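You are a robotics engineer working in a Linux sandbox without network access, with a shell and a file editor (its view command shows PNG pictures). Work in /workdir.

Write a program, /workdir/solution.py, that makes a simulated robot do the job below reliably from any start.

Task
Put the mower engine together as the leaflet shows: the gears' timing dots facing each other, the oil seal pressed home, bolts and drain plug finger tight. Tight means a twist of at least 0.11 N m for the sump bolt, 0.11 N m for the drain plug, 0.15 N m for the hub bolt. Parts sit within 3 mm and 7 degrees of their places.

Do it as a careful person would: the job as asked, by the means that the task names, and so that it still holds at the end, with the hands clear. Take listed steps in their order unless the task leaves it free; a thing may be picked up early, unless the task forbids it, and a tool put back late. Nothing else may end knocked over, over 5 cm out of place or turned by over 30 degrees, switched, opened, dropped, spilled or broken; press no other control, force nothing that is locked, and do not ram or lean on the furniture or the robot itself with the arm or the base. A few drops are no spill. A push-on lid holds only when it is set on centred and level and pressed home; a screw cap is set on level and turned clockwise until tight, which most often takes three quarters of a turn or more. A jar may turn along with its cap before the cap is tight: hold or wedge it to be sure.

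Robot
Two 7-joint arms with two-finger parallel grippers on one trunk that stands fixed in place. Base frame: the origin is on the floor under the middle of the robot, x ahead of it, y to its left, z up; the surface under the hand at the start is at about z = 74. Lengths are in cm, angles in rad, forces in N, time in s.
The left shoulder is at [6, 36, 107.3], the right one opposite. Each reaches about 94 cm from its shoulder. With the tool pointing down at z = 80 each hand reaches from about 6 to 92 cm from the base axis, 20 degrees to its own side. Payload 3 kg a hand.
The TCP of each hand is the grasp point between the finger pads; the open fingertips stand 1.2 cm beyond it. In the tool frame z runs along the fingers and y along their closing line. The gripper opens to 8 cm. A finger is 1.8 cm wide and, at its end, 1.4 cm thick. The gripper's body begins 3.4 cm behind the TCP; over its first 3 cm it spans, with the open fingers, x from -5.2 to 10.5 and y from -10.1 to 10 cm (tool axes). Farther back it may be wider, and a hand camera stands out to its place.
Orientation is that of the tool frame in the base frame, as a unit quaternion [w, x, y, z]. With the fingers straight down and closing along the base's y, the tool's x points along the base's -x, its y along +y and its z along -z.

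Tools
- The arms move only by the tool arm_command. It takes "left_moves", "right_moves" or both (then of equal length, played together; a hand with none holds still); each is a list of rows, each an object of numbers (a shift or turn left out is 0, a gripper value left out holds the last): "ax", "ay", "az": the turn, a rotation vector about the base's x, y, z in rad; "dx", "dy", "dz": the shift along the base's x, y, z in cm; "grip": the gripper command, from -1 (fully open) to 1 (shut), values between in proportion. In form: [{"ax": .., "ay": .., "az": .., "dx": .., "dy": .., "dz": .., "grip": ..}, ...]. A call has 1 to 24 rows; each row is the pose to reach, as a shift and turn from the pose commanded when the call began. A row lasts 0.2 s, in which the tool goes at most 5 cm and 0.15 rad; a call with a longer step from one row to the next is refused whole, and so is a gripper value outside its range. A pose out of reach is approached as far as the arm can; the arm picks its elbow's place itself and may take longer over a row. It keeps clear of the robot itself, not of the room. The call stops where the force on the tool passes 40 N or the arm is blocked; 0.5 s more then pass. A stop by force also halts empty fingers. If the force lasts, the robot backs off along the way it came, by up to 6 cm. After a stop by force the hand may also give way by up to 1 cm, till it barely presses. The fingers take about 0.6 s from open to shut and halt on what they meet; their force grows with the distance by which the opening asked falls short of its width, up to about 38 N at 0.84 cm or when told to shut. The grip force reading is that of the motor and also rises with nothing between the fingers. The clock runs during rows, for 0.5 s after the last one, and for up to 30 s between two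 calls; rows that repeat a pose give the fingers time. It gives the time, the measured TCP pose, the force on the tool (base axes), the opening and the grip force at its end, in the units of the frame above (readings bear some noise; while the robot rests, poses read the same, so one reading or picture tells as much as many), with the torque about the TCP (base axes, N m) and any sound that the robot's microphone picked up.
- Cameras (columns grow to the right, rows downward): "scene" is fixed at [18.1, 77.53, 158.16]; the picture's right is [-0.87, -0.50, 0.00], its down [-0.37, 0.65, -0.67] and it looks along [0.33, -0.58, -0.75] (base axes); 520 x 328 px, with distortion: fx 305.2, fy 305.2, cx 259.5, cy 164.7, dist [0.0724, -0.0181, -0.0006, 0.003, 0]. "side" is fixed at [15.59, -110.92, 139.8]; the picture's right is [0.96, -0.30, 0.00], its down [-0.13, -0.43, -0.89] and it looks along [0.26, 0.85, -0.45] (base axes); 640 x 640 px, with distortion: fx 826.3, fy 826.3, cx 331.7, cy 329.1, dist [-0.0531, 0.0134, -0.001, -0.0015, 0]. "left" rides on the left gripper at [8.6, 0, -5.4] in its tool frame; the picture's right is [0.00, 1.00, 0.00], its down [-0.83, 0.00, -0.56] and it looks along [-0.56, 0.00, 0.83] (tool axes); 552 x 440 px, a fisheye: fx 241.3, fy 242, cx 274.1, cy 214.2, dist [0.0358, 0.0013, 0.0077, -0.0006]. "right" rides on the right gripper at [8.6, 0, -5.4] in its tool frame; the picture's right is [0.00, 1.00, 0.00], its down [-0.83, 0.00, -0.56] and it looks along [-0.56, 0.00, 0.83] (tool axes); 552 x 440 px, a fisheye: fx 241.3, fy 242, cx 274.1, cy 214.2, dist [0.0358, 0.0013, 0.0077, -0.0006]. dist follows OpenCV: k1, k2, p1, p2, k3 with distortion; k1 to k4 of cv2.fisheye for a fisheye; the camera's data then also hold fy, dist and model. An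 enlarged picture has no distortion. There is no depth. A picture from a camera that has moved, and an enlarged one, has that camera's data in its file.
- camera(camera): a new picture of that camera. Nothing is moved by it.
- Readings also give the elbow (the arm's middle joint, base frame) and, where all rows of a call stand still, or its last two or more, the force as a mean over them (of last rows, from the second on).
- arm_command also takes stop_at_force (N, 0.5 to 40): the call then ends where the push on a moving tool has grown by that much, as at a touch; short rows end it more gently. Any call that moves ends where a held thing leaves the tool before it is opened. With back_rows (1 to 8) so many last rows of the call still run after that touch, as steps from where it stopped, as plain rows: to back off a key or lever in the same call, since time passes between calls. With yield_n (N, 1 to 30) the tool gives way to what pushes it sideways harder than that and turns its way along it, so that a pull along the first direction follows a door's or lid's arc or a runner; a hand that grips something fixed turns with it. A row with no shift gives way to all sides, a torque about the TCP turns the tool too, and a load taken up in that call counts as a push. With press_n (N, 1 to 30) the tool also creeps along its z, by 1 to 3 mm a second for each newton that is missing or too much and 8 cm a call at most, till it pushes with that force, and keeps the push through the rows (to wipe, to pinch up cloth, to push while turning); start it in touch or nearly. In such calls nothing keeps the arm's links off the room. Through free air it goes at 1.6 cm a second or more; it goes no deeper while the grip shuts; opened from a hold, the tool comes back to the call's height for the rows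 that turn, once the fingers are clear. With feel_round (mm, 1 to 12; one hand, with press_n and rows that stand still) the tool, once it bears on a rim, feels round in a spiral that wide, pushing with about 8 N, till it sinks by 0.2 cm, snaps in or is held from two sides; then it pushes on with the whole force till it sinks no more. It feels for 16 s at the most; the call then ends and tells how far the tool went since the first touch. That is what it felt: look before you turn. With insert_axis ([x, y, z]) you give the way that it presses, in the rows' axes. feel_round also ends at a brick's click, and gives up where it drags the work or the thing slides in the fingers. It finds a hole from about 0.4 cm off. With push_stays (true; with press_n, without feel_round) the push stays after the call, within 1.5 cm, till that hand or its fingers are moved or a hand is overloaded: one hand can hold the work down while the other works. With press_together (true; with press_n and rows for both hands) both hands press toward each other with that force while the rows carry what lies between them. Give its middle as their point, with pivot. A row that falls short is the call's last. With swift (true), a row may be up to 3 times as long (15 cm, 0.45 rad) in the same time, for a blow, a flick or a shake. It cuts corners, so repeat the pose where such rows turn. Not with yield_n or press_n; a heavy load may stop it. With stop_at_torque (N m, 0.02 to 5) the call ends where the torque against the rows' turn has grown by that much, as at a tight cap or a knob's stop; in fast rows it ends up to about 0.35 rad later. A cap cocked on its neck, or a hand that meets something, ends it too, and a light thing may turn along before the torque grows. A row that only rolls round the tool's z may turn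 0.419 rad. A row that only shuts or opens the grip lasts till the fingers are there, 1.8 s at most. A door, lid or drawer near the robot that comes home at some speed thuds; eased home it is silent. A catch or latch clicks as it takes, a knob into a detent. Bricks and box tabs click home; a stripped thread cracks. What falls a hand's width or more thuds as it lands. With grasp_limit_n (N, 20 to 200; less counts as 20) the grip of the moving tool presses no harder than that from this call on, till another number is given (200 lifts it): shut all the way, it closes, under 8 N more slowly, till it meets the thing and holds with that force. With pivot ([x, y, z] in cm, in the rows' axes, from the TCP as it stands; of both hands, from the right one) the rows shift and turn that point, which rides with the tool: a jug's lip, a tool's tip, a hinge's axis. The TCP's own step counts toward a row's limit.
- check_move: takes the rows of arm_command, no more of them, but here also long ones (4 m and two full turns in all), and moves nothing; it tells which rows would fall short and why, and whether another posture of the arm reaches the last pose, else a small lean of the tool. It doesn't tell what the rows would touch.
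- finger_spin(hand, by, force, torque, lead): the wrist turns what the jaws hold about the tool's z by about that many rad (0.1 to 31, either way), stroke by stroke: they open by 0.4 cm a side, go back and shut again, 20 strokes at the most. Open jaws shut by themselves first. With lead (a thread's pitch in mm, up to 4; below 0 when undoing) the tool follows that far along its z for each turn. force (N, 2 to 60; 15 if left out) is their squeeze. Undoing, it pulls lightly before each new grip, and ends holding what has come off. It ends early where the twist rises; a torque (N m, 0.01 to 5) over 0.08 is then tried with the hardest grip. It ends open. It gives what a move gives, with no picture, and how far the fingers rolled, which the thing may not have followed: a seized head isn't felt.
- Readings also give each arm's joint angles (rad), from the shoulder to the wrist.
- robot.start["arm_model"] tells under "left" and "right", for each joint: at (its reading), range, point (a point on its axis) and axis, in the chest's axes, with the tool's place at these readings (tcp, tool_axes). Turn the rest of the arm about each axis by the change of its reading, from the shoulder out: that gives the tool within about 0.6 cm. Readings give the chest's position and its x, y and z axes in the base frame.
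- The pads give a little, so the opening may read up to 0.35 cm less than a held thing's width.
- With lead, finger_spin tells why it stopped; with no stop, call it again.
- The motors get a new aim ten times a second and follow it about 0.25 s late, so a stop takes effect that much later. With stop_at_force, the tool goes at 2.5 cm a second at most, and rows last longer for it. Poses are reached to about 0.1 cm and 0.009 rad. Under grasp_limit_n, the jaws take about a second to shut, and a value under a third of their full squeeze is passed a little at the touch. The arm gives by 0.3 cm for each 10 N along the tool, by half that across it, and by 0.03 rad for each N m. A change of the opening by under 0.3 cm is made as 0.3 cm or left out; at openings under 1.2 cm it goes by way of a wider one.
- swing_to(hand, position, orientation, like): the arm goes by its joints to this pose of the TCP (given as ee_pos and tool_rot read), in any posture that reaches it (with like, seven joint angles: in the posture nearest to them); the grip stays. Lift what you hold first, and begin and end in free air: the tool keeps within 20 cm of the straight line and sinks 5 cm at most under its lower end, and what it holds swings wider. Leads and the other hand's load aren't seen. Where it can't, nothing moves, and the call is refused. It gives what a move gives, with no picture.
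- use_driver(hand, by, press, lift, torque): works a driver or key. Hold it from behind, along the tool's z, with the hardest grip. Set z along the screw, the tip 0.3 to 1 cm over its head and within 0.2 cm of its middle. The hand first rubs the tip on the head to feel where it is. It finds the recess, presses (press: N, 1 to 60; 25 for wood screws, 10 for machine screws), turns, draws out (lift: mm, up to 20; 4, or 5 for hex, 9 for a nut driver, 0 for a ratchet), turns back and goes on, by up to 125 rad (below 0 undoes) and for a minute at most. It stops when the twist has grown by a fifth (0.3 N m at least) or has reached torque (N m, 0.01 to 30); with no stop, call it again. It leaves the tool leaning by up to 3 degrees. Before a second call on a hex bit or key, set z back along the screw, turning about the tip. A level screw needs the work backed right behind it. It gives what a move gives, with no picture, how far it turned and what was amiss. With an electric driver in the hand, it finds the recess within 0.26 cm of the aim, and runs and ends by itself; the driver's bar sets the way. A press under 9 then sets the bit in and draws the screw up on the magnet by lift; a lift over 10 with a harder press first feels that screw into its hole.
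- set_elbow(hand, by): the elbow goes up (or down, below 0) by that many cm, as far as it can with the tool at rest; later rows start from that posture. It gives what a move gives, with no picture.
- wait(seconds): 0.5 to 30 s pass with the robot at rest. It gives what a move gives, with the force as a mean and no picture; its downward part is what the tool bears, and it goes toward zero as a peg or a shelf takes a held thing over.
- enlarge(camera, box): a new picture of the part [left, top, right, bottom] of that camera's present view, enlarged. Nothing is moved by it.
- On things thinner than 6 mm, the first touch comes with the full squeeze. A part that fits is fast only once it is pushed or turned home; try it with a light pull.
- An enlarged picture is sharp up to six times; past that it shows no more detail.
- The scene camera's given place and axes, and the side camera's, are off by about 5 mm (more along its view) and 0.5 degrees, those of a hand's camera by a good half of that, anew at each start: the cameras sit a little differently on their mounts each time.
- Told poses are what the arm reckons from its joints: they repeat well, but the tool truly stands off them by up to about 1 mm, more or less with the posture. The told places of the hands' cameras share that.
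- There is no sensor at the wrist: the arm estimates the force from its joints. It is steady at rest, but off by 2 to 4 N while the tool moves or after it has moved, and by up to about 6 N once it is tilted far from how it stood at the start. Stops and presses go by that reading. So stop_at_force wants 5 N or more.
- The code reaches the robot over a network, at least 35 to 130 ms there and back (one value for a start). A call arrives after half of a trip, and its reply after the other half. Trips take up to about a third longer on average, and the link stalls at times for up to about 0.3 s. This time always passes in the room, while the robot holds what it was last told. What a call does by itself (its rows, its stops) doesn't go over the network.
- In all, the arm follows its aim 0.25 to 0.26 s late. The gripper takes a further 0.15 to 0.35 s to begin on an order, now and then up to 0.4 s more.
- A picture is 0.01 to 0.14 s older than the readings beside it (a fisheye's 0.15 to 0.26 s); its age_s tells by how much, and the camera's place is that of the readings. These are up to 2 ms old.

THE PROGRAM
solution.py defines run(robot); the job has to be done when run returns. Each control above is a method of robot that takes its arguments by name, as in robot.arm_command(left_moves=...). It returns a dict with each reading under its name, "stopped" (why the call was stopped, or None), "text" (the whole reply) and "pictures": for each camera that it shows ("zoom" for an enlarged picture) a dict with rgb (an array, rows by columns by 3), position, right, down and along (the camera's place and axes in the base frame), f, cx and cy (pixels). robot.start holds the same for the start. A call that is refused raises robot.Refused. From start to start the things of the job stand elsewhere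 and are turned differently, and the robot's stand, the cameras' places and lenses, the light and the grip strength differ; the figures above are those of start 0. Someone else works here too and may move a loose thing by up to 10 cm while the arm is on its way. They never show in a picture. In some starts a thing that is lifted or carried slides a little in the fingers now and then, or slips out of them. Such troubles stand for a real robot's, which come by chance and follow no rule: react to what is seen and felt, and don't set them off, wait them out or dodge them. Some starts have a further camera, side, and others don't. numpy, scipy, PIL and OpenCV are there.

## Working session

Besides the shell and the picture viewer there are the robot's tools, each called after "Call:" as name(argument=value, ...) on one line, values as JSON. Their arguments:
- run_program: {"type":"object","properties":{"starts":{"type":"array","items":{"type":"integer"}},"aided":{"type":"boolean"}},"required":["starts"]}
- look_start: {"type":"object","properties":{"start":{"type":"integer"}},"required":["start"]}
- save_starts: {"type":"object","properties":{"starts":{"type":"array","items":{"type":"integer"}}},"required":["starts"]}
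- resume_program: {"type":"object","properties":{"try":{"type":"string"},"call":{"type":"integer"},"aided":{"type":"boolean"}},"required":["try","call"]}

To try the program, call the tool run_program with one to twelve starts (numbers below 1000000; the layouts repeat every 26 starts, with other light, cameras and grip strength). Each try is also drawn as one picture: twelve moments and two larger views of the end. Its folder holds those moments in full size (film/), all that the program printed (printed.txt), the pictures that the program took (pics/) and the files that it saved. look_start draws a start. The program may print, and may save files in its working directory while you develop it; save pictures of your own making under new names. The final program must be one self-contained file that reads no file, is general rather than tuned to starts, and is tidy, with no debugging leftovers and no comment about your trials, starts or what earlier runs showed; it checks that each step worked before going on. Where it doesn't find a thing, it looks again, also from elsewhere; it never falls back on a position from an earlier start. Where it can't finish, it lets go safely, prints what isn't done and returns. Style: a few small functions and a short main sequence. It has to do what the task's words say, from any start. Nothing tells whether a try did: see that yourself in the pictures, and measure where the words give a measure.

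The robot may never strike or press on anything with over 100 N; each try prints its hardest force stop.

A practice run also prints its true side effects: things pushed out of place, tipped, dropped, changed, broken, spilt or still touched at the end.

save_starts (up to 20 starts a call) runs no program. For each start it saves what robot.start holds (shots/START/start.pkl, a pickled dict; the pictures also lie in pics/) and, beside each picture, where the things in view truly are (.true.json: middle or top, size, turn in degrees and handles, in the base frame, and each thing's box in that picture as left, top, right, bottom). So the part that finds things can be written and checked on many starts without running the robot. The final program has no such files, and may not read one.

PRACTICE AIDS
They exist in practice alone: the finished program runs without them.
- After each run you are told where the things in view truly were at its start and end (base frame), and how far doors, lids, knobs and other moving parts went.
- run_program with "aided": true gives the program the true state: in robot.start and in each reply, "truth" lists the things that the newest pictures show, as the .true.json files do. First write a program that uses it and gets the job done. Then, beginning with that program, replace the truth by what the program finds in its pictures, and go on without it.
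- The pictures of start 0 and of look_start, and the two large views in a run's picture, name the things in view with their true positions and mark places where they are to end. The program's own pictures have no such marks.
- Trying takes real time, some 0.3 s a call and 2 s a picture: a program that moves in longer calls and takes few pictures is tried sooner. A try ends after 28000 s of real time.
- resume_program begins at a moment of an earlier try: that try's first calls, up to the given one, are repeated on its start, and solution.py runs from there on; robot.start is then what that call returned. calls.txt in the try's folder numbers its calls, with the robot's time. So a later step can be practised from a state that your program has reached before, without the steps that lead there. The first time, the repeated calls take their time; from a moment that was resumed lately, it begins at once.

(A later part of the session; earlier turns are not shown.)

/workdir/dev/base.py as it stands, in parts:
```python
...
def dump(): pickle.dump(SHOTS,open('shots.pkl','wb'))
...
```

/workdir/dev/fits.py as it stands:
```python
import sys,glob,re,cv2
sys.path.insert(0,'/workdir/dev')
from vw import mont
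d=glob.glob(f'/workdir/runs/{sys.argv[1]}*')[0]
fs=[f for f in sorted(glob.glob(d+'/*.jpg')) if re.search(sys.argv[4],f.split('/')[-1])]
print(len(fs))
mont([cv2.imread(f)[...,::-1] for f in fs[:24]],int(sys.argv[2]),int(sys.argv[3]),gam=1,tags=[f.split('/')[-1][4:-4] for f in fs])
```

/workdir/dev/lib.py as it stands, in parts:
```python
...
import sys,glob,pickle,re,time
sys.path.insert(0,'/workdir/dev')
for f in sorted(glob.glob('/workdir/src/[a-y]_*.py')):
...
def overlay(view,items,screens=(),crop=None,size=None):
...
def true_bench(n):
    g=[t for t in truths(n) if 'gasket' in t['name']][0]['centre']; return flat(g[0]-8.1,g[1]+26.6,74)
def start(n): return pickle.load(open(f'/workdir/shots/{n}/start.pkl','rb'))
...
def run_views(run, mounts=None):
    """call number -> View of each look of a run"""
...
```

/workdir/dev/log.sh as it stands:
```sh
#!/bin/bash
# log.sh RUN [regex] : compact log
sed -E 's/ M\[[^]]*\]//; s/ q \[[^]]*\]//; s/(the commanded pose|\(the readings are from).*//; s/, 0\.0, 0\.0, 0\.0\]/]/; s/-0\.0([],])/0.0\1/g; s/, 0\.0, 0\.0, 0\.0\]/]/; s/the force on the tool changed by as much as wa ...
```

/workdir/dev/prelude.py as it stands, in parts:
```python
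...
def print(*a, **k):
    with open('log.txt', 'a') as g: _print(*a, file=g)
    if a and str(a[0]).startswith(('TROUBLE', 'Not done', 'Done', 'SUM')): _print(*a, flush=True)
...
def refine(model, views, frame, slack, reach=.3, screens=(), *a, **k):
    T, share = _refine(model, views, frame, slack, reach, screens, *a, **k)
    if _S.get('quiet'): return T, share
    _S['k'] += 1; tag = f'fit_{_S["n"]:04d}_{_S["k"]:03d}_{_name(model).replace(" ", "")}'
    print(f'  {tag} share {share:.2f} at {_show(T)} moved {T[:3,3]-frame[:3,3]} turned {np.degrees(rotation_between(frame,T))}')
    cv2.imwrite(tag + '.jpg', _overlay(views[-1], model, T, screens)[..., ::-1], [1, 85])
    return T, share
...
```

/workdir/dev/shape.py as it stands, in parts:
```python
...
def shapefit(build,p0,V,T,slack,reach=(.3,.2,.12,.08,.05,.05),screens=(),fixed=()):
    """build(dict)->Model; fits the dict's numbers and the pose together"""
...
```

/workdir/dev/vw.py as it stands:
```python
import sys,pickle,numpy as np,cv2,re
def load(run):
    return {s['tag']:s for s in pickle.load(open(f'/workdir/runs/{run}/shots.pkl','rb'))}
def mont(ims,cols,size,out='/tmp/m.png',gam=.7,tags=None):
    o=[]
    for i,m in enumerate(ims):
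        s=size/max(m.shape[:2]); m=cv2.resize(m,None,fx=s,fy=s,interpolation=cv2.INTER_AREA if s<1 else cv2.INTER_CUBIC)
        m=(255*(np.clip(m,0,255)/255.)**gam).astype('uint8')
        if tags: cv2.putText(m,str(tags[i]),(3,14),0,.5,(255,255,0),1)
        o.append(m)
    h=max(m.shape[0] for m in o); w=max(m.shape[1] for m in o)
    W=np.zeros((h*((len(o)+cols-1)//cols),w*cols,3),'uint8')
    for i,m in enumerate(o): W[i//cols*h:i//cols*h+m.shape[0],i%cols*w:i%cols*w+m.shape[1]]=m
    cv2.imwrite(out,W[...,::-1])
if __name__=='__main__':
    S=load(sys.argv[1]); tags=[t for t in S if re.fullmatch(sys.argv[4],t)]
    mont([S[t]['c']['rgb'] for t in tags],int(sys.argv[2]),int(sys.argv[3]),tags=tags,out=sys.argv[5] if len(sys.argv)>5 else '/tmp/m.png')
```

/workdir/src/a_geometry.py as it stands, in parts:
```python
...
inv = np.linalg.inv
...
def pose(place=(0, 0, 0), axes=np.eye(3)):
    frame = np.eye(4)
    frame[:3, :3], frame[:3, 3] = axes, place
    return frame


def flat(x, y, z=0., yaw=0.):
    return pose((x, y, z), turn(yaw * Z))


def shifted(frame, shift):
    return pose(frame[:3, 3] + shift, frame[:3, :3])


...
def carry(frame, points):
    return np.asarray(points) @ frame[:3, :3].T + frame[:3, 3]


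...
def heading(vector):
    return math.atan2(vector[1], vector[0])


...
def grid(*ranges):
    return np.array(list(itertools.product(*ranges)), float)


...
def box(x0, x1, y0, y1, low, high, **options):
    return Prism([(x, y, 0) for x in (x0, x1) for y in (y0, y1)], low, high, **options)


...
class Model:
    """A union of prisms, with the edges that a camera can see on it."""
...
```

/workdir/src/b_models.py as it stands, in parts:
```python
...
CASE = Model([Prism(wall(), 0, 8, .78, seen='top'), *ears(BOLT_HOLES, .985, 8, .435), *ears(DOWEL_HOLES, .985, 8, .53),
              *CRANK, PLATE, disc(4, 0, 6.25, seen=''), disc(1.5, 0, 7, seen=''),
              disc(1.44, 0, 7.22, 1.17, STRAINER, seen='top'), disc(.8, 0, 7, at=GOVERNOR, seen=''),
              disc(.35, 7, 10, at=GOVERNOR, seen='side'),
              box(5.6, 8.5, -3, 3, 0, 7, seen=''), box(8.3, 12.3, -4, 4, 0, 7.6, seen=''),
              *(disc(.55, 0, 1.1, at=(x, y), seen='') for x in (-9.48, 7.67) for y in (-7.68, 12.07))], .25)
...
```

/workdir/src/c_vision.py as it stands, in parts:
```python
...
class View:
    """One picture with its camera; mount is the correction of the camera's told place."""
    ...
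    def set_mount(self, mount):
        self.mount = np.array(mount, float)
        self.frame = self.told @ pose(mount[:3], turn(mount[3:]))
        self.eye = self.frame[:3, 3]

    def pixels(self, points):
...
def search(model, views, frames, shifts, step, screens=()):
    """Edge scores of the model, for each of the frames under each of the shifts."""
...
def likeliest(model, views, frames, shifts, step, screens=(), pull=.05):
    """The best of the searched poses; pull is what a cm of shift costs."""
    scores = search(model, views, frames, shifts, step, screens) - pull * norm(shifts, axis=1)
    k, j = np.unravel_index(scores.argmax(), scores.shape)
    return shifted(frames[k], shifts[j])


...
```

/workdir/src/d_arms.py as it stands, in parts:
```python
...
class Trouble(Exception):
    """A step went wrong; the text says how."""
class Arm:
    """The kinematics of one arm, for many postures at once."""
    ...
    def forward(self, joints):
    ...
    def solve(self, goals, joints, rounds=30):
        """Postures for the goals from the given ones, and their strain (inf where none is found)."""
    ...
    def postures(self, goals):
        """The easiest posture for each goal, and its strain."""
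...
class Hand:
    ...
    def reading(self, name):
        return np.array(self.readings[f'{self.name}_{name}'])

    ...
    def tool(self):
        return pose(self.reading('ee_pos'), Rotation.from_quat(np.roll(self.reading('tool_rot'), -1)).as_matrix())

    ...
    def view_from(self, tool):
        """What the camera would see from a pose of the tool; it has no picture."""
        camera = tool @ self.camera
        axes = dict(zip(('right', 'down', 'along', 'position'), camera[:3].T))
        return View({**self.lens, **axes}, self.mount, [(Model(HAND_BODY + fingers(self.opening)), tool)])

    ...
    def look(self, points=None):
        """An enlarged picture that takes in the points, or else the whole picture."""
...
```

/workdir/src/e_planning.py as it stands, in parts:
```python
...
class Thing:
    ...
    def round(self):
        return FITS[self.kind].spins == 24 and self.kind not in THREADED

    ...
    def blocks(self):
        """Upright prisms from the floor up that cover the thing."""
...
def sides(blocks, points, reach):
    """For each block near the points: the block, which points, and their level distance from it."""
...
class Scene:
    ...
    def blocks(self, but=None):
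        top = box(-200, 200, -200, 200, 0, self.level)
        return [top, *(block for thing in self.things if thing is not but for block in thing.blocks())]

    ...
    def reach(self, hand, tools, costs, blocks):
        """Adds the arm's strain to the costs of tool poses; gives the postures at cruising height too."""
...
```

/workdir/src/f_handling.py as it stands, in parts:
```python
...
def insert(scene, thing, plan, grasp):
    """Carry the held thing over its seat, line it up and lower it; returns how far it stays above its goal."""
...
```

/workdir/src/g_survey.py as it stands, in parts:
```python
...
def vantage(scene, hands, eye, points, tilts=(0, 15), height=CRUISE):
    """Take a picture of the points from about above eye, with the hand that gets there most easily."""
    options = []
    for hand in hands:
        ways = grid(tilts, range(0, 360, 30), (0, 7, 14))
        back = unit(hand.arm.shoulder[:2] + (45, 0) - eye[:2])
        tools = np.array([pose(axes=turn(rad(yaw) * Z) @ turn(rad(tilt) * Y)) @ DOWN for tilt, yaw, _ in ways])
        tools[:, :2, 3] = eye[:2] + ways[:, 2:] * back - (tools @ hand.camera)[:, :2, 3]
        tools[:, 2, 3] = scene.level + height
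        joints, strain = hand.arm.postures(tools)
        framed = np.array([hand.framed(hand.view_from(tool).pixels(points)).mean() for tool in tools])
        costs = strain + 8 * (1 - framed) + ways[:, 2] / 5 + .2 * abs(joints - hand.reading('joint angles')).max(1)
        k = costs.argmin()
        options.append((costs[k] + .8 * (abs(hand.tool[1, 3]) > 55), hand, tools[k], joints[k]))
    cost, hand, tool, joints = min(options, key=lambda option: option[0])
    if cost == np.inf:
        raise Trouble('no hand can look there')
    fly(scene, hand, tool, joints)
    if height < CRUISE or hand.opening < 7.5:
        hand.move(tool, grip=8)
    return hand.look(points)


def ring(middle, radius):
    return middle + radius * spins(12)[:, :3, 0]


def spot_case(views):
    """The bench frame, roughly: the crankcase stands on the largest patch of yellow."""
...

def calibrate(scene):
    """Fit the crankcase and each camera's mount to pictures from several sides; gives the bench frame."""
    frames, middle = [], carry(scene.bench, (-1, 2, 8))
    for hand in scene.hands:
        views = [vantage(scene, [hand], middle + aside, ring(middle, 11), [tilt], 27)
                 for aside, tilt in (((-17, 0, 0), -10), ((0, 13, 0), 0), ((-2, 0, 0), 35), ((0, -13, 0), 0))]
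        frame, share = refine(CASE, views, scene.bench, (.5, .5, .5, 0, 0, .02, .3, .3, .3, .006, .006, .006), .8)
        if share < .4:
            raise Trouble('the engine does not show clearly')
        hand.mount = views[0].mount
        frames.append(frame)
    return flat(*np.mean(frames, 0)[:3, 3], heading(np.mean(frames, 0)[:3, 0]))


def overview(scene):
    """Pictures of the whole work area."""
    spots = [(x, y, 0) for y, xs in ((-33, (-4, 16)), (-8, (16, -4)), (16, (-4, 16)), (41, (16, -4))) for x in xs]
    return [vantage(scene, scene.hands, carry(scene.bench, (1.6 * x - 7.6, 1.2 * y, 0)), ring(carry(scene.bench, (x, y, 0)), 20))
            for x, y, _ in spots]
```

```bash
cd /workdir; grep -hE "^bench|TROUBLE|case share" runs/035*/log.txt | cut -c1-150
```

```text
  fit_0002_001_case share 0.83 at [52.997  2.469 74.199] yaw -0.2 axis [0. 0. 1.] moved [-0.075 -0.002  0.199] turned [ 0.     0.    -0.204]
  fit_0018_002_case share 0.59 at [52.968  2.472 74.845] yaw -0.1 axis [0. 0. 1.] moved [-0.029  0.002  0.646] turned [0.    0.    0.093]
  fit_0035_003_case share 0.86 at [52.996  2.763 73.889] yaw -0.1 axis [0. 0. 1.] moved [-0.001  0.294 -0.309] turned [0.    0.    0.094]
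bench [52.982  2.618 74.367] -0.11039950465724979 [array([ 0.042,  0.35 , -0.379,  0.003, -0.002, -0.001]), array([-0.056, -0.21 ,  0.025, -0.003,  0.
  fit_0002_001_case share 0.79 at [ 52.909 -17.257  73.59 ] yaw 0.0 axis [0. 0. 1.] moved [-0.162  0.105  0.59 ] turned [0.    0.    0.044]
  fit_0018_002_case share 0.90 at [ 52.967 -17.296  73.88 ] yaw 0.1 axis [0. 0. 1.] moved [ 0.058 -0.039  0.29 ] turned [0.    0.    0.011]
  fit_0035_003_case share 0.38 at [ 52.882 -17.229  74.082] yaw 0.8 axis [0. 0. 1.] moved [-0.027  0.027  0.491] turned [0.    0.    0.791]
TROUBLE the engine does not show clearly
  fit_0002_001_case share 0.82 at [ 58.299 -22.233  73.8  ] yaw -0.2 axis [0. 0. 1.] moved [-0.106 -0.038 -0.2  ] turned [ 0.     0.    -0.204]
TROUBLE it found no way there; nothing moved
  fit_0002_001_case share 0.78 at [52.8    2.911 73.94 ] yaw -0.3 axis [0. 0. 1.] moved [-0.105  0.106 -0.06 ] turned [ 0.     0.    -0.327]
  fit_0018_002_case share 0.81 at [52.894  2.913 73.964] yaw 0.0 axis [0. 0. 1.] moved [0.094 0.002 0.025] turned [0.    0.    0.339]
  fit_0035_003_case share 0.86 at [52.995  2.883 73.931] yaw -0.3 axis [0. 0. 1.] moved [ 0.194 -0.028 -0.008] turned [0.    0.    0.019]
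bench [52.944  2.898 73.948] -0.14781407869947338 [array([-0.018,  0.037,  0.137, -0.001, -0.003, -0.002]), array([ 0.008,  0.195,  0.144, -0.002,  0.
  fit_0002_001_case share 0.80 at [62.943  2.832 73.682] yaw 0.3 axis [0. 0. 1.] moved [ 0.205  0.027 -0.318] turned [0.    0.    0.265]
  fit_0018_002_case share 0.75 at [63.064  2.797 73.85 ] yaw -0.2 axis [0. 0. 1.] moved [ 0.12  -0.036  0.168] turned [ 0.     0.    -0.448]
  fit_0035_003_case share 0.85 at [63.049  2.778 73.979] yaw -0.1 axis [0. 0. 1.] moved [ 0.106 -0.054  0.298] turned [ 0.     0.    -0.401]
bench [63.056  2.787 73.914] -0.15889039795520235 [array([-0.104,  0.075,  0.   , -0.001, -0.001,  0.003]), array([-0.119,  0.037, -0.048, -0.003,  0.
  fit_0002_001_case share 0.85 at [58.04  17.804 73.822] yaw 0.0 axis [0. 0. 1.] moved [-0.032 -0.001 -0.178] turned [0.    0.    0.026]
  fit_0018_002_case share 0.90 at [58.074 17.818 73.893] yaw 0.0 axis [0. 0. 1.] moved [0.033 0.014 0.071] turned [ 0.     0.    -0.005]
TROUBLE it found no way there; nothing moved
  fit_0002_001_case share 0.63 at [43.088 -7.163 73.633] yaw 0.2 axis [0. 0. 1.] moved [ 0.183  0.032 -0.367] turned [0.    0.    0.174]
  fit_0018_002_case share 0.87 at [43.107 -7.106 73.87 ] yaw 0.0 axis [0. 0. 1.] moved [0.019 0.057 0.238] turned [ 0.     0.    -0.155]
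  fit_0035_003_case share 0.88 at [43.044 -7.211 73.876] yaw 0.1 axis [0. 0. 1.] moved [-0.043 -0.048  0.244] turned [ 0.     0.    -0.058]
bench [43.076 -7.158 73.873] 0.06737298304551792 [array([ 0.024, -0.067,  0.123, -0.   , -0.003, -0.002]), array([-0.143,  0.287, -0.039, -0.002, -0.0
  fit_0002_001_case share 0.66 at [47.642 17.808 74.018] yaw 0.4 axis [0. 0. 1.] moved [0.07  0.17  0.018] turned [0.    0.    0.425]
  fit_0019_002_case share 0.57 at [47.654 17.866 73.823] yaw -0.1 axis [0. 0. 1.] moved [ 0.012  0.058 -0.194] turned [ 0.    0.   -0.51]
  fit_0036_003_case share 0.89 at [47.97  17.865 73.985] yaw 0.2 axis [0. 0. 1.] moved [ 0.328  0.057 -0.033] turned [ 0.     0.    -0.225]
bench [47.812 17.865 73.904] 0.05684231084881769 [array([-0.12 , -0.307,  0.121, -0.008, -0.005,  0.004]), array([-0.067, -0.047,  0.282,  0.001, -0. 
  fit_0002_001_case share 0.81 at [67.983 -7.476 73.572] yaw 0.1 axis [0. 0. 1.] moved [ 0.245  0.053 -0.428] turned [0.    0.    0.078]
  fit_0018_002_case share 0.87 at [67.939 -7.246 73.771] yaw -0.2 axis [0. 0. 1.] moved [-0.044  0.23   0.2  ] turned [ 0.     0.    -0.238]
TROUBLE it found no way there; nothing moved
  fit_0002_001_case share 0.76 at [67.963 -7.744 73.754] yaw 0.0 axis [0. 0. 1.] moved [ 0.058  0.117 -0.246] turned [0.    0.    0.033]
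  fit_0018_002_case share 0.87 at [68.037 -7.272 73.882] yaw -0.0 axis [0. 0. 1.] moved [0.074 0.473 0.128] turned [ 0.    0.   -0.08]
TROUBLE it found no way there; nothing moved
  fit_0002_001_case share 0.69 at [57.304 -2.113 73.716] yaw 0.4 axis [0. 0. 1.] moved [-0.268  0.082 -0.284] turned [0.    0.    0.354]
  fit_0018_002_case share 0.47 at [57.594 -2.025 73.382] yaw 0.4 axis [0. 0. 1.] moved [ 0.29   0.089 -0.334] turned [0.    0.    0.072]
  fit_0035_003_case share 0.34 at [57.295 -2.077 74.024] yaw 0.3 axis [0. 0. 1.] moved [-0.009  0.037  0.308] turned [ 0.    0.   -0.06]
TROUBLE the engine does not show clearly
```

```bash
cd /workdir; for n in 3 6 7 10; do echo == $n; grep -E "swing|REFUSED" runs/035_start$n/log.txt | tail -2 | sed -E 's/ F\[[^]]*\] M\[[^]]*\]//; s/([0-9]\.[0-9]{2})[0-9]+/\1/g' | cut -c1-330; done; python3 - <<'E'
import pickle,numpy as np
s=pickle.load(open('/workdir/shots/0/start.pkl','rb')); print(np.round(s['arm_model']['left']['range'],2).tolist(), np.round(s['arm_model']['right']['range'],2).tolist())
E
```

```text
== 3
   21 t37 swing r   -> [48.15, 24.49, 107.81] side -150 tilt 10.0 o8.0 g0.1 dq 0.15 q [1.06, 0.51, -0.11, 1.37, -0.01, 1.1, 0.45]
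   REFUSED swing_to {'hand': 'right', 'position': [49.62, 28.53, 107.82], 'orientation': [0.0, 0.96, 0.25, 0.0], 'like': [0.97, 0.89, -0.00, 0.86, 0.00, 1.38, -2.68]} it found no way there; nothing moved
== 6
   21 t36 swing r   -> [58.15, -0.73, 107.58] side -150 tilt 10.2 o8.01 g0.0 dq 0.16 q [0.61, 0.15, -0.01, 1.91, -0.01, 0.90, 0.08]
   REFUSED swing_to {'hand': 'right', 'position': [74.44, 3.20, 107.57], 'orientation': [0.0, 0.25, 0.96, 0.0], 'like': [0.51, 0.99, 0.00, 0.69, -0.00, 1.45, 1.04]} it found no way there; nothing moved
== 7
   21 t41 swing r   -> [58.09, -0.99, 107.79] side -150 tilt 10.0 o8.0 g0.0 dq 0.16 q [0.57, 0.14, 0.01, 1.91, -0.01, 0.90, 0.08]
   REFUSED swing_to {'hand': 'right', 'position': [74.36, 2.97, 107.75], 'orientation': [0.0, 0.25, 0.96, 0.0], 'like': [0.51, 0.97, 0.00, 0.73, -0.00, 1.43, 1.04]} it found no way there; nothing moved
== 10
   12 t19 swing l   -> [51.76, -22.24, 107.79] side 30 tilt 35.2 o8.01 g0.0 dq 0.12 q [1.09, 0.63, -0.06, 1.21, -0.59, 1.33, -1.42]
   REFUSED swing_to {'hand': 'left', 'position': [49.80, -28.84, 107.80], 'orientation': [0.0, 0.96, -0.25, 0.0], 'like': [0.97, 0.92, -0.00, 0.81, 0.00, 1.40, -2.68]} it found no way there; nothing moved
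[[-2.86, 2.86], [-1.73, 1.73], [-2.86, 2.86], [0.1, 3.04], [-2.86, 2.86], [-0.58, 3.12], [-3.65, 2.08]] [[-2.86, 2.86], [-1.73, 1.73], [-2.86, 2.86], [0.1, 3.04], [-2.86, 2.86], [-0.58, 3.12], [-3.65, 2.08]]
```

```bash
cd /workdir; python3 - <<'E'
import glob,re
rows=[]
for f in glob.glob('runs/*/log.txt')+glob.glob('runs/*/printed.txt'):
    for l in open(f):
        m=re.search(r'swing .* dq ([\d.]+) q (\[[^]]*\])',l)
        if m: rows.append((eval(m[2]),float(m[1]),f.split('/')[1]))
        if 'REFUSED' in l and '035' not in f: print(f,l[:300])
rows.sort(key=lambda r:r[0][3]); print(len(rows))
for r in rows[:14]: print(r)
E
grep -h "check" runs/0*/printed.txt | head -5 | cut -c1-400; tail -3 runs/035_start6/calls.txt | cut -c1-400
```

```text
346
([1.21, 0.972, -0.058, 0.539, 0.045, 1.632, 1.691], 0.07, '020_start0')
([1.215, 0.96, -0.07, 0.562, 0.054, 1.621, 1.696], 0.05, '017_start0')
([1.203, 0.949, -0.051, 0.581, 0.042, 1.613, 1.686], 0.07, '021_start0')
([1.21, 0.944, -0.058, 0.592, 0.047, 1.606, 1.7], 0.07, '022_start0')
([0.426, 0.892, 0.005, 0.654, 0.169, 1.794, 0.714], 0.04, '027_start0')
([0.443, 0.894, -0.037, 0.654, 0.201, 1.798, 0.707], 0.08, '026_start0')
([0.417, 0.894, 0.031, 0.656, 0.148, 1.794, 0.723], 0.02, '031_start0')
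([0.429, 0.887, -0.002, 0.665, 0.173, 1.791, 0.707], 0.04, '032_start0')
([0.422, 0.885, 0.019, 0.668, 0.154, 1.787, 0.719], 0.02, '028_start0')
([0.419, 0.88, 0.024, 0.677, 0.152, 1.782, 0.716], 0.02, '029_start0')
([1.216, 0.855, -0.578, 0.848, 0.428, 1.527, 1.845], 0.21, '035_start5')
([0.73, 0.789, -0.14, 0.881, 0.099, 1.477, 1.672], 0.19, '035_start12')
([0.454, 0.782, -0.009, 0.885, 0.01, 1.477, -0.08], 0.2, '035_start7')
([0.476, 0.782, -0.056, 0.89, 0.037, 1.47, -0.096], 0.19, '035_start6')
22 37.0 s arm_command
23 37.0 s enlarge
24 38.8 s arm_command
```

```bash
cd /workdir; cat > /tmp/a.py <<'E'
import sys; sys.path.insert(0,'/workdir/dev')
from lib import *
for n in (3,6,7,10):
    l=[l for l in open(f'/workdir/runs/035_start{n}/log.txt') if 'REFUSED' in l][0]
    d=eval(l[l.index('{'):l.index('}')+1]); arm=Arm(start(n),d['hand'])
    T=pose(d['position'],Rotation.from_quat(np.roll(d['orientation'],-1)).as_matrix())
    j,s=arm.solve(T[None],np.array([d['like']]),60); print(n,j,s,arm.forward(j)[0][0,:3,3]-T[:3,3])
E
python3 /tmp/a.py
```

```text
3 [[ 0.976  0.982 -0.     0.531  0.     1.624 -2.689]] [inf] [-0.16  -0.237 -0.088]
6 [[ 0.52   0.975 -0.001  0.556  0.001  1.608  1.044]] [inf] [-1.042 -0.598 -0.274]
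7 [[ 0.517  0.986  0.002  0.53  -0.002  1.623  1.042]] [inf] [-0.906 -0.516 -0.238]
10 [[ 0.977  1.061  0.001  0.391 -0.001  1.687 -2.688]] [inf] [-0.349  0.517 -0.195]
```

```bash
cd /workdir; python3 - <<'E'
p='/workdir/src/g_survey.py'; s=open(p).read()
s=s.replace('''        joints, strain = hand.arm.postures(tools)
        framed = np.array([hand.framed(hand.view_from(tool).pixels(points)).mean() for tool in tools])
        costs = strain + 8 * (1 - framed) + ways[:, 2] / 5 + .2 * abs(joints - hand.reading('joint angles')).max(1)
        k = costs.argmin()
''','''        framed = np.array([hand.framed(hand.view_from(tool).pixels(points)).mean() for tool in tools])
        costs, joints = scene.reach(hand, tools, 10 * (1 - framed) + ways[:, 2] / 4, scene.blocks())
        costs += .3 * abs(joints - hand.reading('joint angles')).max(1)
        k = costs.argmin()
''')
a=s.index('def calibrate'); b=s.index('def overview')
s=s[:a]+'''def fit_mount(views, bench):
    """The bench frame and the camera's mount that explain pictures of the crankcase from several sides."""
    shifts, rows, seen = grid(*[np.linspace(-1.8, 1.8, 25)] * 2, np.linspace(-1.5, 1.5, 5)), [.3 * np.eye(6)[3:]], [0 * Z]
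    for view in views:
        frame = likeliest(CASE, [view], [bench], shifts, .2, pull=.01)
        frame, share = refine(CASE, [view], frame, (.3, .3, .5, 0, 0, .02), .3)
        rows.append(share ** 2 * np.c_[np.eye(3), -view.told[:3, :3]] * 3)
        seen.append(share ** 2 * (frame - bench)[:3, 3] * 3)
    shift, mount = np.linalg.lstsq(np.concatenate(rows), np.concatenate(seen))[0].reshape(2, 3)
    for view in views:
        view.set_mount(view.mount + np.r_[mount, 0, 0, 0])
    frame, share = refine(CASE, views, shifted(bench, shift), (.5, .5, .5, 0, 0, .02, .3, .3, .5, .008, .008, .008), .3)
    if share < .5:
        raise Trouble('the engine does not show clearly')
    return frame, views[0].mount


def calibrate(scene):
    """Correct both cameras' mounts; gives the bench frame."""
    frames, middle = [], carry(scene.bench, (-1, 2, 8))
    for hand in scene.hands:
        views = [vantage(scene, [hand], middle + aside, ring(middle, 11), [tilt], 27)
                 for aside, tilt in (((-17, 0, 0), -10), ((0, 13, 0), 0), ((-2, 0, 0), 35), ((0, -13, 0), 0))]
        frame, hand.mount = fit_mount(views, scene.bench)
        frames.append(frame)
    return flat(*np.mean(frames, 0)[:3, 3], heading(np.mean(frames, 0)[:3, 0]))


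'''+s[b:]
open(p,'w').write(s)
E
cat >> dev/lib.py <<'E'
def survey_run(n): return sorted(glob.glob(f'/workdir/runs/03[4-9]_start{n}'))[-1].split('/')[-1]
E
cat > /tmp/a.py <<'E'
import sys; sys.path.insert(0,'/workdir/dev')
from lib import *
out={}
for n in range(13):
    V=run_views(survey_run(n)); vs=list(V.values()); B=spot_case(vs[:2])[0]
    for h in ('left','right'):
        W=[v for v in vs[2:10] if v.hand==h]
        if len(W)<3: continue
        for v in W: v.set_mount(np.zeros(6))
        t=time.process_time()
        try: T,m=fit_mount(W,B)
        except Trouble as e: print(n,h,e); continue
        sh=refine(CASE,W,T,(.01,)*3,.1)[1]; out[n,h]=(T,m)
        print(n,h,len(W),round(sh,2),T[:3,3]-true_bench(n)[:3,3],round(np.degrees(heading(T[:3,0])),2),m[:3],m[3:]*1000,round(time.process_time()-t,1))
pickle.dump(out,open('/tmp/cal.pkl','wb'))
print(np.mean([m for T,m in out.values()],0),np.std([m for T,m in out.values()],0))
E
python3 /tmp/a.py
```

```text
0 left 4 0.9 [-0.02  -0.055 -0.147] 0.01 [ 0.269 -0.381  0.348] [ 1.376 -0.174 -3.207] 1.1
0 right 4 0.86 [-0.004 -0.037 -0.111] -0.11 [-0.056 -0.211  0.025] [-3.333  0.608  0.017] 1.1
1 left 4 0.81 [-0.106 20.114 -0.035] 0.01 [-0.019  0.037  0.137] [-0.706 -3.453 -2.329] 1.0
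1 right 4 0.86 [-0.005 20.083 -0.069] -0.31 [0.008 0.195 0.145] [-1.625  1.175 -0.782] 1.0
2 left 4 0.88 [-0.093  0.037 -0.018] 0.05 [ 0.348  0.359 -0.963] [ 1.146 -1.245  1.467] 1.0
2 right 4 0.85 [-0.042  0.162 -0.107] -0.19 [ 0.179 -0.29  -0.193] [ 0.277 -6.199  5.961] 1.1
3 left 4 0.9 [ 0.074  0.018 -0.107] 0.02 [-0.063  0.065 -0.132] [-0.241 -0.186  1.504] 1.0
4 left 4 0.87 [ 0.107  0.094 -0.13 ] 0.02 [ 0.024 -0.068  0.123] [-0.183 -2.663 -2.383] 1.0
4 right 4 0.88 [ 0.044 -0.011 -0.123] 0.12 [-0.143  0.288 -0.039] [-1.487 -0.797  2.158] 1.0
5 left 4 0.89 [ 0.054 -0.11  -0.15 ] -0.08 [-0.04  -0.008  0.382] [-9.652 -6.742  2.89 ] 1.0
5 right 4 0.89 [-0.03   0.065 -0.016] 0.2 [-0.067 -0.047  0.283] [ 0.854 -0.273  2.728] 1.1
6 left 4 0.87 [-0.061 -0.046 -0.228] -0.16 [-0.053 -0.009 -0.426] [-1.522  5.473  0.198] 1.1
7 left 4 0.87 [ 0.037 -0.072 -0.118] -0.05 [-0.05  -0.085  0.398] [-3.958  3.574  1.931] 1.1
8 left 4 0.85 [ 0.     0.013 -0.115] -0.04 [-0.362  0.197  0.462] [-6.648 -0.508 -0.396] 1.0
8 right 4 0.88 [ 0.073  0.064 -0.003] 0.13 [ 0.172 -0.082 -0.194] [-1.684 -0.24   0.739] 1.1
9 left 4 0.9 [ 0.128  0.054 -0.207] 0.01 [-0.244  0.317 -0.128] [-1.655 -0.585  1.439] 1.0
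9 right 4 0.9 [ 0.11  -0.057 -0.044] -0.15 [ 0.061 -0.026  0.608] [6.718 0.841 7.347] 1.0
10 left 3 0.91 [ 0.021  0.02  -0.33 ] -0.02 [-0.075 -0.278  0.105] [ 4.367 -0.27   1.282] 0.7
11 left 4 0.81 [-0.106  0.114 -0.035] 0.01 [-0.019  0.037  0.137] [-0.706 -3.453 -2.329] 1.1
11 right 4 0.86 [-0.005  0.083 -0.069] -0.31 [0.008 0.195 0.145] [-1.625  1.175 -0.782] 1.1
12 left 4 0.75 [ 0.064 -0.003 -0.15 ] -0.18 [-0.104  0.076 -0.   ] [-1.45  -0.631  2.881] 1.0
12 right 4 0.85 [ 0.049 -0.022 -0.021] -0.13 [-0.119  0.037 -0.049] [-2.78   1.077  1.569] 1.0
[-0.016  0.014  0.053 -0.001 -0.001  0.001] [0.153 0.192 0.327 0.003 0.003 0.003]
```

```bash
cd /workdir; sed -i 's#glob.glob(f./workdir/runs/{run}\*.)\[0\]#rundir(run)#g' dev/lib.py; cat >> dev/lib.py <<'E'
def rundir(run): return sorted(glob.glob(f'/workdir/runs/{run}*'),key=len)[0]
E
sed -i 's#ls /workdir/runs/$1\*/log.txt /workdir/runs/$1\*/printed.txt#ls /workdir/runs/$1/log.txt 2>/dev/null || ls /workdir/runs/$1*/log.txt /workdir/runs/$1*/printed.txt#' dev/log.sh
sed -i "s#d=glob.glob(f'/workdir/runs/{sys.argv\[1\]}\*')\[0\]#d=sorted(glob.glob(f'/workdir/runs/{sys.argv[1]}*'),key=len)[0]#" dev/fits.py
python3 /tmp/a.py | grep "^1 "; cat > /tmp/b.py <<'E'
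import sys; sys.path.insert(0,'/workdir/dev')
from lib import *
cal=pickle.load(open('/tmp/cal.pkl','rb')); ims=[]
for n,h in ((0,'left'),(2,'left'),(9,'right'),(12,'right')):
    v=[v for v in list(run_views(survey_run(n)).values())[:2] if v.hand==h][0]; v.set_mount(cal[n,h][1])
    k=7; 
    for side in (-1,1):
        c=v.pixels(carry(v.tool,(0,side*4.8,.2)))
        M=np.array([[k,0,220-k*c[0]],[0,k,220-k*c[1]]]); im=cv2.warpAffine(v.rgb,M,(440,440),flags=cv2.INTER_CUBIC)
        im=(255*(im/255)**.6).astype('u1')
        for x in (-.9,.9):
            for y in (4,5.4):
                for z in (1.2,-.6):
                    p=M@np.r_[v.pixels(carry(v.tool,(x,side*y,z))),1]; cv2.circle(im,tuple(p.astype(int)),3,(255,0,0) if x>0 else (0,120,255),-1)
        ims.append(im)
mont(ims,4,440,gam=1)
E
python3 /tmp/b.py
```

```text
1 left 4 0.9 [-0.033 -0.096 -0.12 ] 0.06 [-0.297  0.171  0.06 ] [ 2.703  1.288 -0.916] 1.1
1 right 4 0.88 [ 0.011  0.063 -0.136] -0.15 [0.559 0.219 0.548] [ 1.936 -5.262  3.813] 1.1
```

View /tmp/m.png

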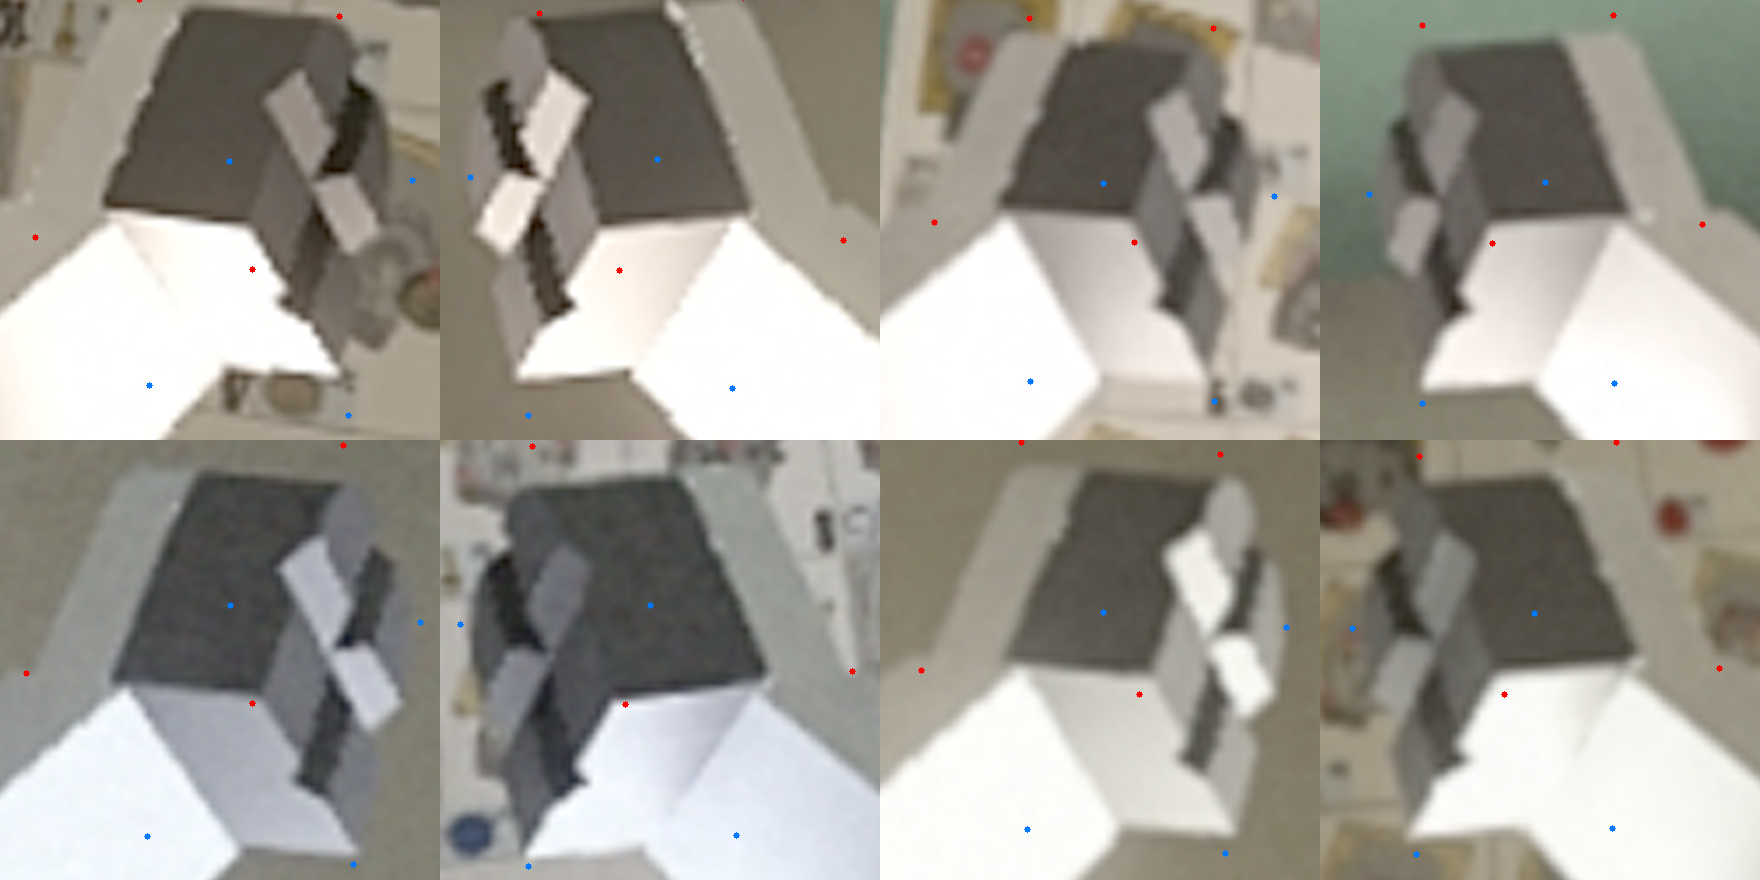

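```bash
cd /workdir; cat > /tmp/b.py <<'E'
import sys; sys.path.insert(0,'/workdir/dev')
from shape import *
cal=pickle.load(open('/tmp/cal.pkl','rb')); ims=[]; res=[]
SW=pose(axes=np.c_[Y,Z,X])
def build(p): return Model([box(s*(4+p['i']),s*(4+p['o']),p['b'],p['t'],0,.9,seen='top') for s in (-1,1)],.05)
p0=dict(i=.1,o=1.0,b=-.45,t=1.05)
for (n,h),(T,m) in cal.items():
    vs=list(run_views(survey_run(n)).values())
    W=[v for v in vs[2:10] if v.hand==h]
    for v in W: v.set_mount(m)
    B=pose((*T[:2,3],74),T[:3,:3]); refine(CASE,W,B,(.5,.5,0,0,0,.02,.3,.3,.5,.008,.008,.008),.3)
    v=[v for v in vs[:2] if v.hand==h][0]; v.set_mount(W[0].mount); v.screens=[]
    F=v.tool@SW; M=build(p0)
    F1=likeliest(M,[v],[F],grid(*[np.linspace(-.3,.3,13)]*3),.05)
    F2,sh=refine(M,[v],F1,(.2,.2,.2),.12)
    d=(inv(v.tool)@F2)[:3,3]
    import io,contextlib
    with contextlib.redirect_stdout(io.StringIO()): p,_=shapefit(build,p0,[v],F2,(1e-4,0,0,0,0,0),(.1,.06,.05))
    res.append(np.r_[d,list(p.values())]); print(n,h,round(sh,2),res[-1])
    if len(ims)<6: ims.append(overlay(v,[(M,F2)],crop=1.05)[170:-170])
print(np.mean(res,0),np.std(res,0))
mont(ims,2,800,gam=.7)
E
python3 /tmp/b.py
```

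```text
0 left 0.84 [-0.054 -0.066 -0.022  0.052  1.001 -0.46   1.066]
0 right 0.86 [-0.032 -0.058  0.022  0.071  1.006 -0.45   1.053]
1 left 0.86 [-0.021 -0.05   0.058  0.064  1.007 -0.447  1.052]
1 right 0.86 [-0.149 -0.05  -0.041  0.088  1.002 -0.456  1.056]
2 left 0.85 [-0.027 -0.033 -0.008  0.065  1.005 -0.436  1.032]
2 right 0.86 [-0.095  0.003 -0.012  0.069  1.003 -0.447  1.048]
3 left 0.87 [-0.189  0.015 -0.035  0.063  1.007 -0.446  1.049]
4 left 0.86 [-0.249  0.034  0.037  0.074  1.008 -0.445  1.044]
4 right 0.86 [-0.122 -0.055 -0.103  0.046  1.003 -0.449  1.05 ]
5 left 0.87 [-0.294 -0.094  0.006  0.057  1.003 -0.45   1.052]
5 right 0.82 [-0.099 -0.088  0.042  0.051  1.    -0.454  1.057]
6 left 0.8 [ 0.026  0.031  0.013  0.063  1.005 -0.443  1.037]
7 left 0.85 [-0.314 -0.062 -0.064  0.085  1.    -0.453  1.058]
8 left 0.85 [-0.158  0.022 -0.047  0.07   1.006 -0.441  1.042]
8 right 0.84 [-0.14   0.    -0.005  0.055  1.002 -0.453  1.055]
9 left 0.81 [-0.116  0.048 -0.018  0.05   1.005 -0.443  1.046]
9 right 0.87 [-0.154  0.012 -0.039  0.06   1.002 -0.455  1.059]
10 left 0.8 [-0.007  0.026 -0.039  0.045  1.002 -0.451  1.076]
11 left 0.83 [-0.101  0.105  0.03   0.086  1.008 -0.439  1.038]
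11 right 0.84 [-0.175  0.023  0.026  0.071  1.007 -0.447  1.044]
12 left 0.84 [-0.116  0.061  0.183  0.085  1.009 -0.437  1.037]
12 right 0.88 [-0.165  0.022  0.076  0.076  1.01  -0.449  1.051]
[-0.125 -0.007  0.003  0.066  1.005 -0.448  1.05 ] [0.086 0.051 0.057 0.013 0.003 0.006 0.01 ]
```

```bash
cd /workdir; python3 - <<'E'
p='/workdir/src/g_survey.py'; s=open(p).read()
s=s.replace('''def calibrate(scene):
    """Correct both cameras' mounts; gives the bench frame."""''','''def pad_offset(view, tool, opening):
    """How far from their true place the camera sees the dark faces of the finger pads."""
    pads = Model([box(side * (opening / 2 + .066), side * (opening / 2 + 1.005), -.448, 1.05, 0, .775, seen='top')
                  for side in (-1, 1)], .05)
    view, frame = View(view.lens, view.mount), tool @ pose(axes=np.c_[Y, Z, X])
    near = likeliest(pads, [view], [frame], grid(*[np.linspace(-.4, .4, 17)] * 3), .05, pull=.1)
    seen, share = refine(pads, [view], near, (.2, .2, .2), .12)
    return (seen - frame)[:3, 3] * (share > .6)


def calibrate(scene):
    """Correct both cameras' mounts by the crankcase and the hand's own fingers; gives the bench frame."""''')
s=s.replace('''        frame, hand.mount = fit_mount(views, scene.bench)
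        frames.append(frame)
''','''        frame, hand.mount = fit_mount(views, scene.bench)
        view = hand.look()
        hand.mount[:3] -= pad_offset(view, hand.tool, hand.opening) @ view.told[:3, :3]
        frames.append(refine(CASE, [View(view.lens, hand.mount, view.screens) for view in views], frame,
                             (.2, .2, .2, 0, 0, .005), .3)[0])
''')
s=s.replace("    return frame, views[0].mount\n","    return frame, views[0].mount.copy()\n")
open(p,'w').write(s)
E
cat > /tmp/a.py <<'E'
import sys; sys.path.insert(0,'/workdir/dev')
from lib import *
cal=pickle.load(open('/tmp/cal.pkl','rb')); out={}; res=[]
for (n,h),(T,m) in cal.items():
    vs=list(run_views(survey_run(n)).values()); W=[v for v in vs[2:10] if v.hand==h]
    v=[v for v in vs[:2] if v.hand==h][0]; v.set_mount(m); m=m.copy()
    d=pad_offset(v,v.tool,8.); m[:3]-=d@v.told[:3,:3]
    for w in W: w.set_mount(m)
    T,sh=refine(CASE,W,T,(.2,.2,.2,0,0,.005),.3); out[n,h]=(T,m); res.append(T[:3,3]-true_bench(n)[:3,3])
    print(n,h,d,round(sh,2),res[-1],round(np.degrees(heading(T[:3,0])),2))
print(np.mean(res,0),np.std(res,0))
pickle.dump(out,open('/tmp/cal2.pkl','wb'))
E
python3 /tmp/a.py
```

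```text
0 left [-0.102 -0.083 -0.132] 0.54 [ 0.102  0.001 -0.035] 0.01
0 right [-0.056 -0.076 -0.105] 0.54 [ 0.016  0.031 -0.03 ] -0.11
1 left [-0.057 -0.076 -0.144] 0.55 [ 0.047 -0.045  0.002] 0.06
1 right [ 0.025 -0.071 -0.124] 0.74 [-0.06   0.086 -0.033] -0.19
2 left [-0.093 -0.034 -0.005] 0.53 [-0.108  0.035  0.119] -0.11
2 right [ 0.017 -0.01  -0.061] 0.84 [-0.054  0.159 -0.071] -0.19
3 left [ 0.055  0.003 -0.057] 0.74 [ 0.038  0.017 -0.091] 0.04
4 left [ 0.106  0.013 -0.165] 0.62 [ 0.     0.089 -0.018] 0.02
4 right [ 0.037 -0.078 -0.036] 0.67 [ 0.032  0.036 -0.149] 0.18
5 left [ 0.068 -0.096 -0.168] 0.58 [ 0.062 -0.103 -0.108] -0.27
5 right [-0.009 -0.093 -0.058] 0.63 [-0.094  0.004  0.027] 0.2
6 left [-0.051 -0.036 -0.181] 0.59 [-0.038 -0.024 -0.043] -0.19
7 left [ 0.135 -0.044 -0.044] 0.49 [ 0.123 -0.101 -0.178] -0.03
8 left [ 0.088  0.009 -0.044] 0.58 [-0.015  0.025 -0.147] 0.16
8 right [ 0.024 -0.001 -0.002] 0.85 [ 0.072  0.052 -0.021] 0.13
9 left [ 0.084 -0.008 -0.147] 0.68 [ 0.079  0.04  -0.135] -0.05
9 right [ 0.057 -0.001  0.005] 0.76 [ 0.117 -0.085 -0.109] -0.13
10 left [-0.031  0.075 -0.346] 0.69 [ 0.005 -0.059  0.004] -0.0
11 left [-0.033  0.102 -0.048] 0.57 [-0.109  0.06   0.105] 0.01
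11 right [ 0.066  0.016 -0.066] 0.66 [-0.045  0.059 -0.048] -0.28
12 left [ 0.004  0.072 -0.275] 0.53 [ 0.034 -0.06   0.078] -0.04
12 right [ 0.039  0.01  -0.083] 0.77 [ 0.041 -0.017  0.032] -0.11
[ 0.011  0.009 -0.039] [0.068 0.065 0.08 ]
```

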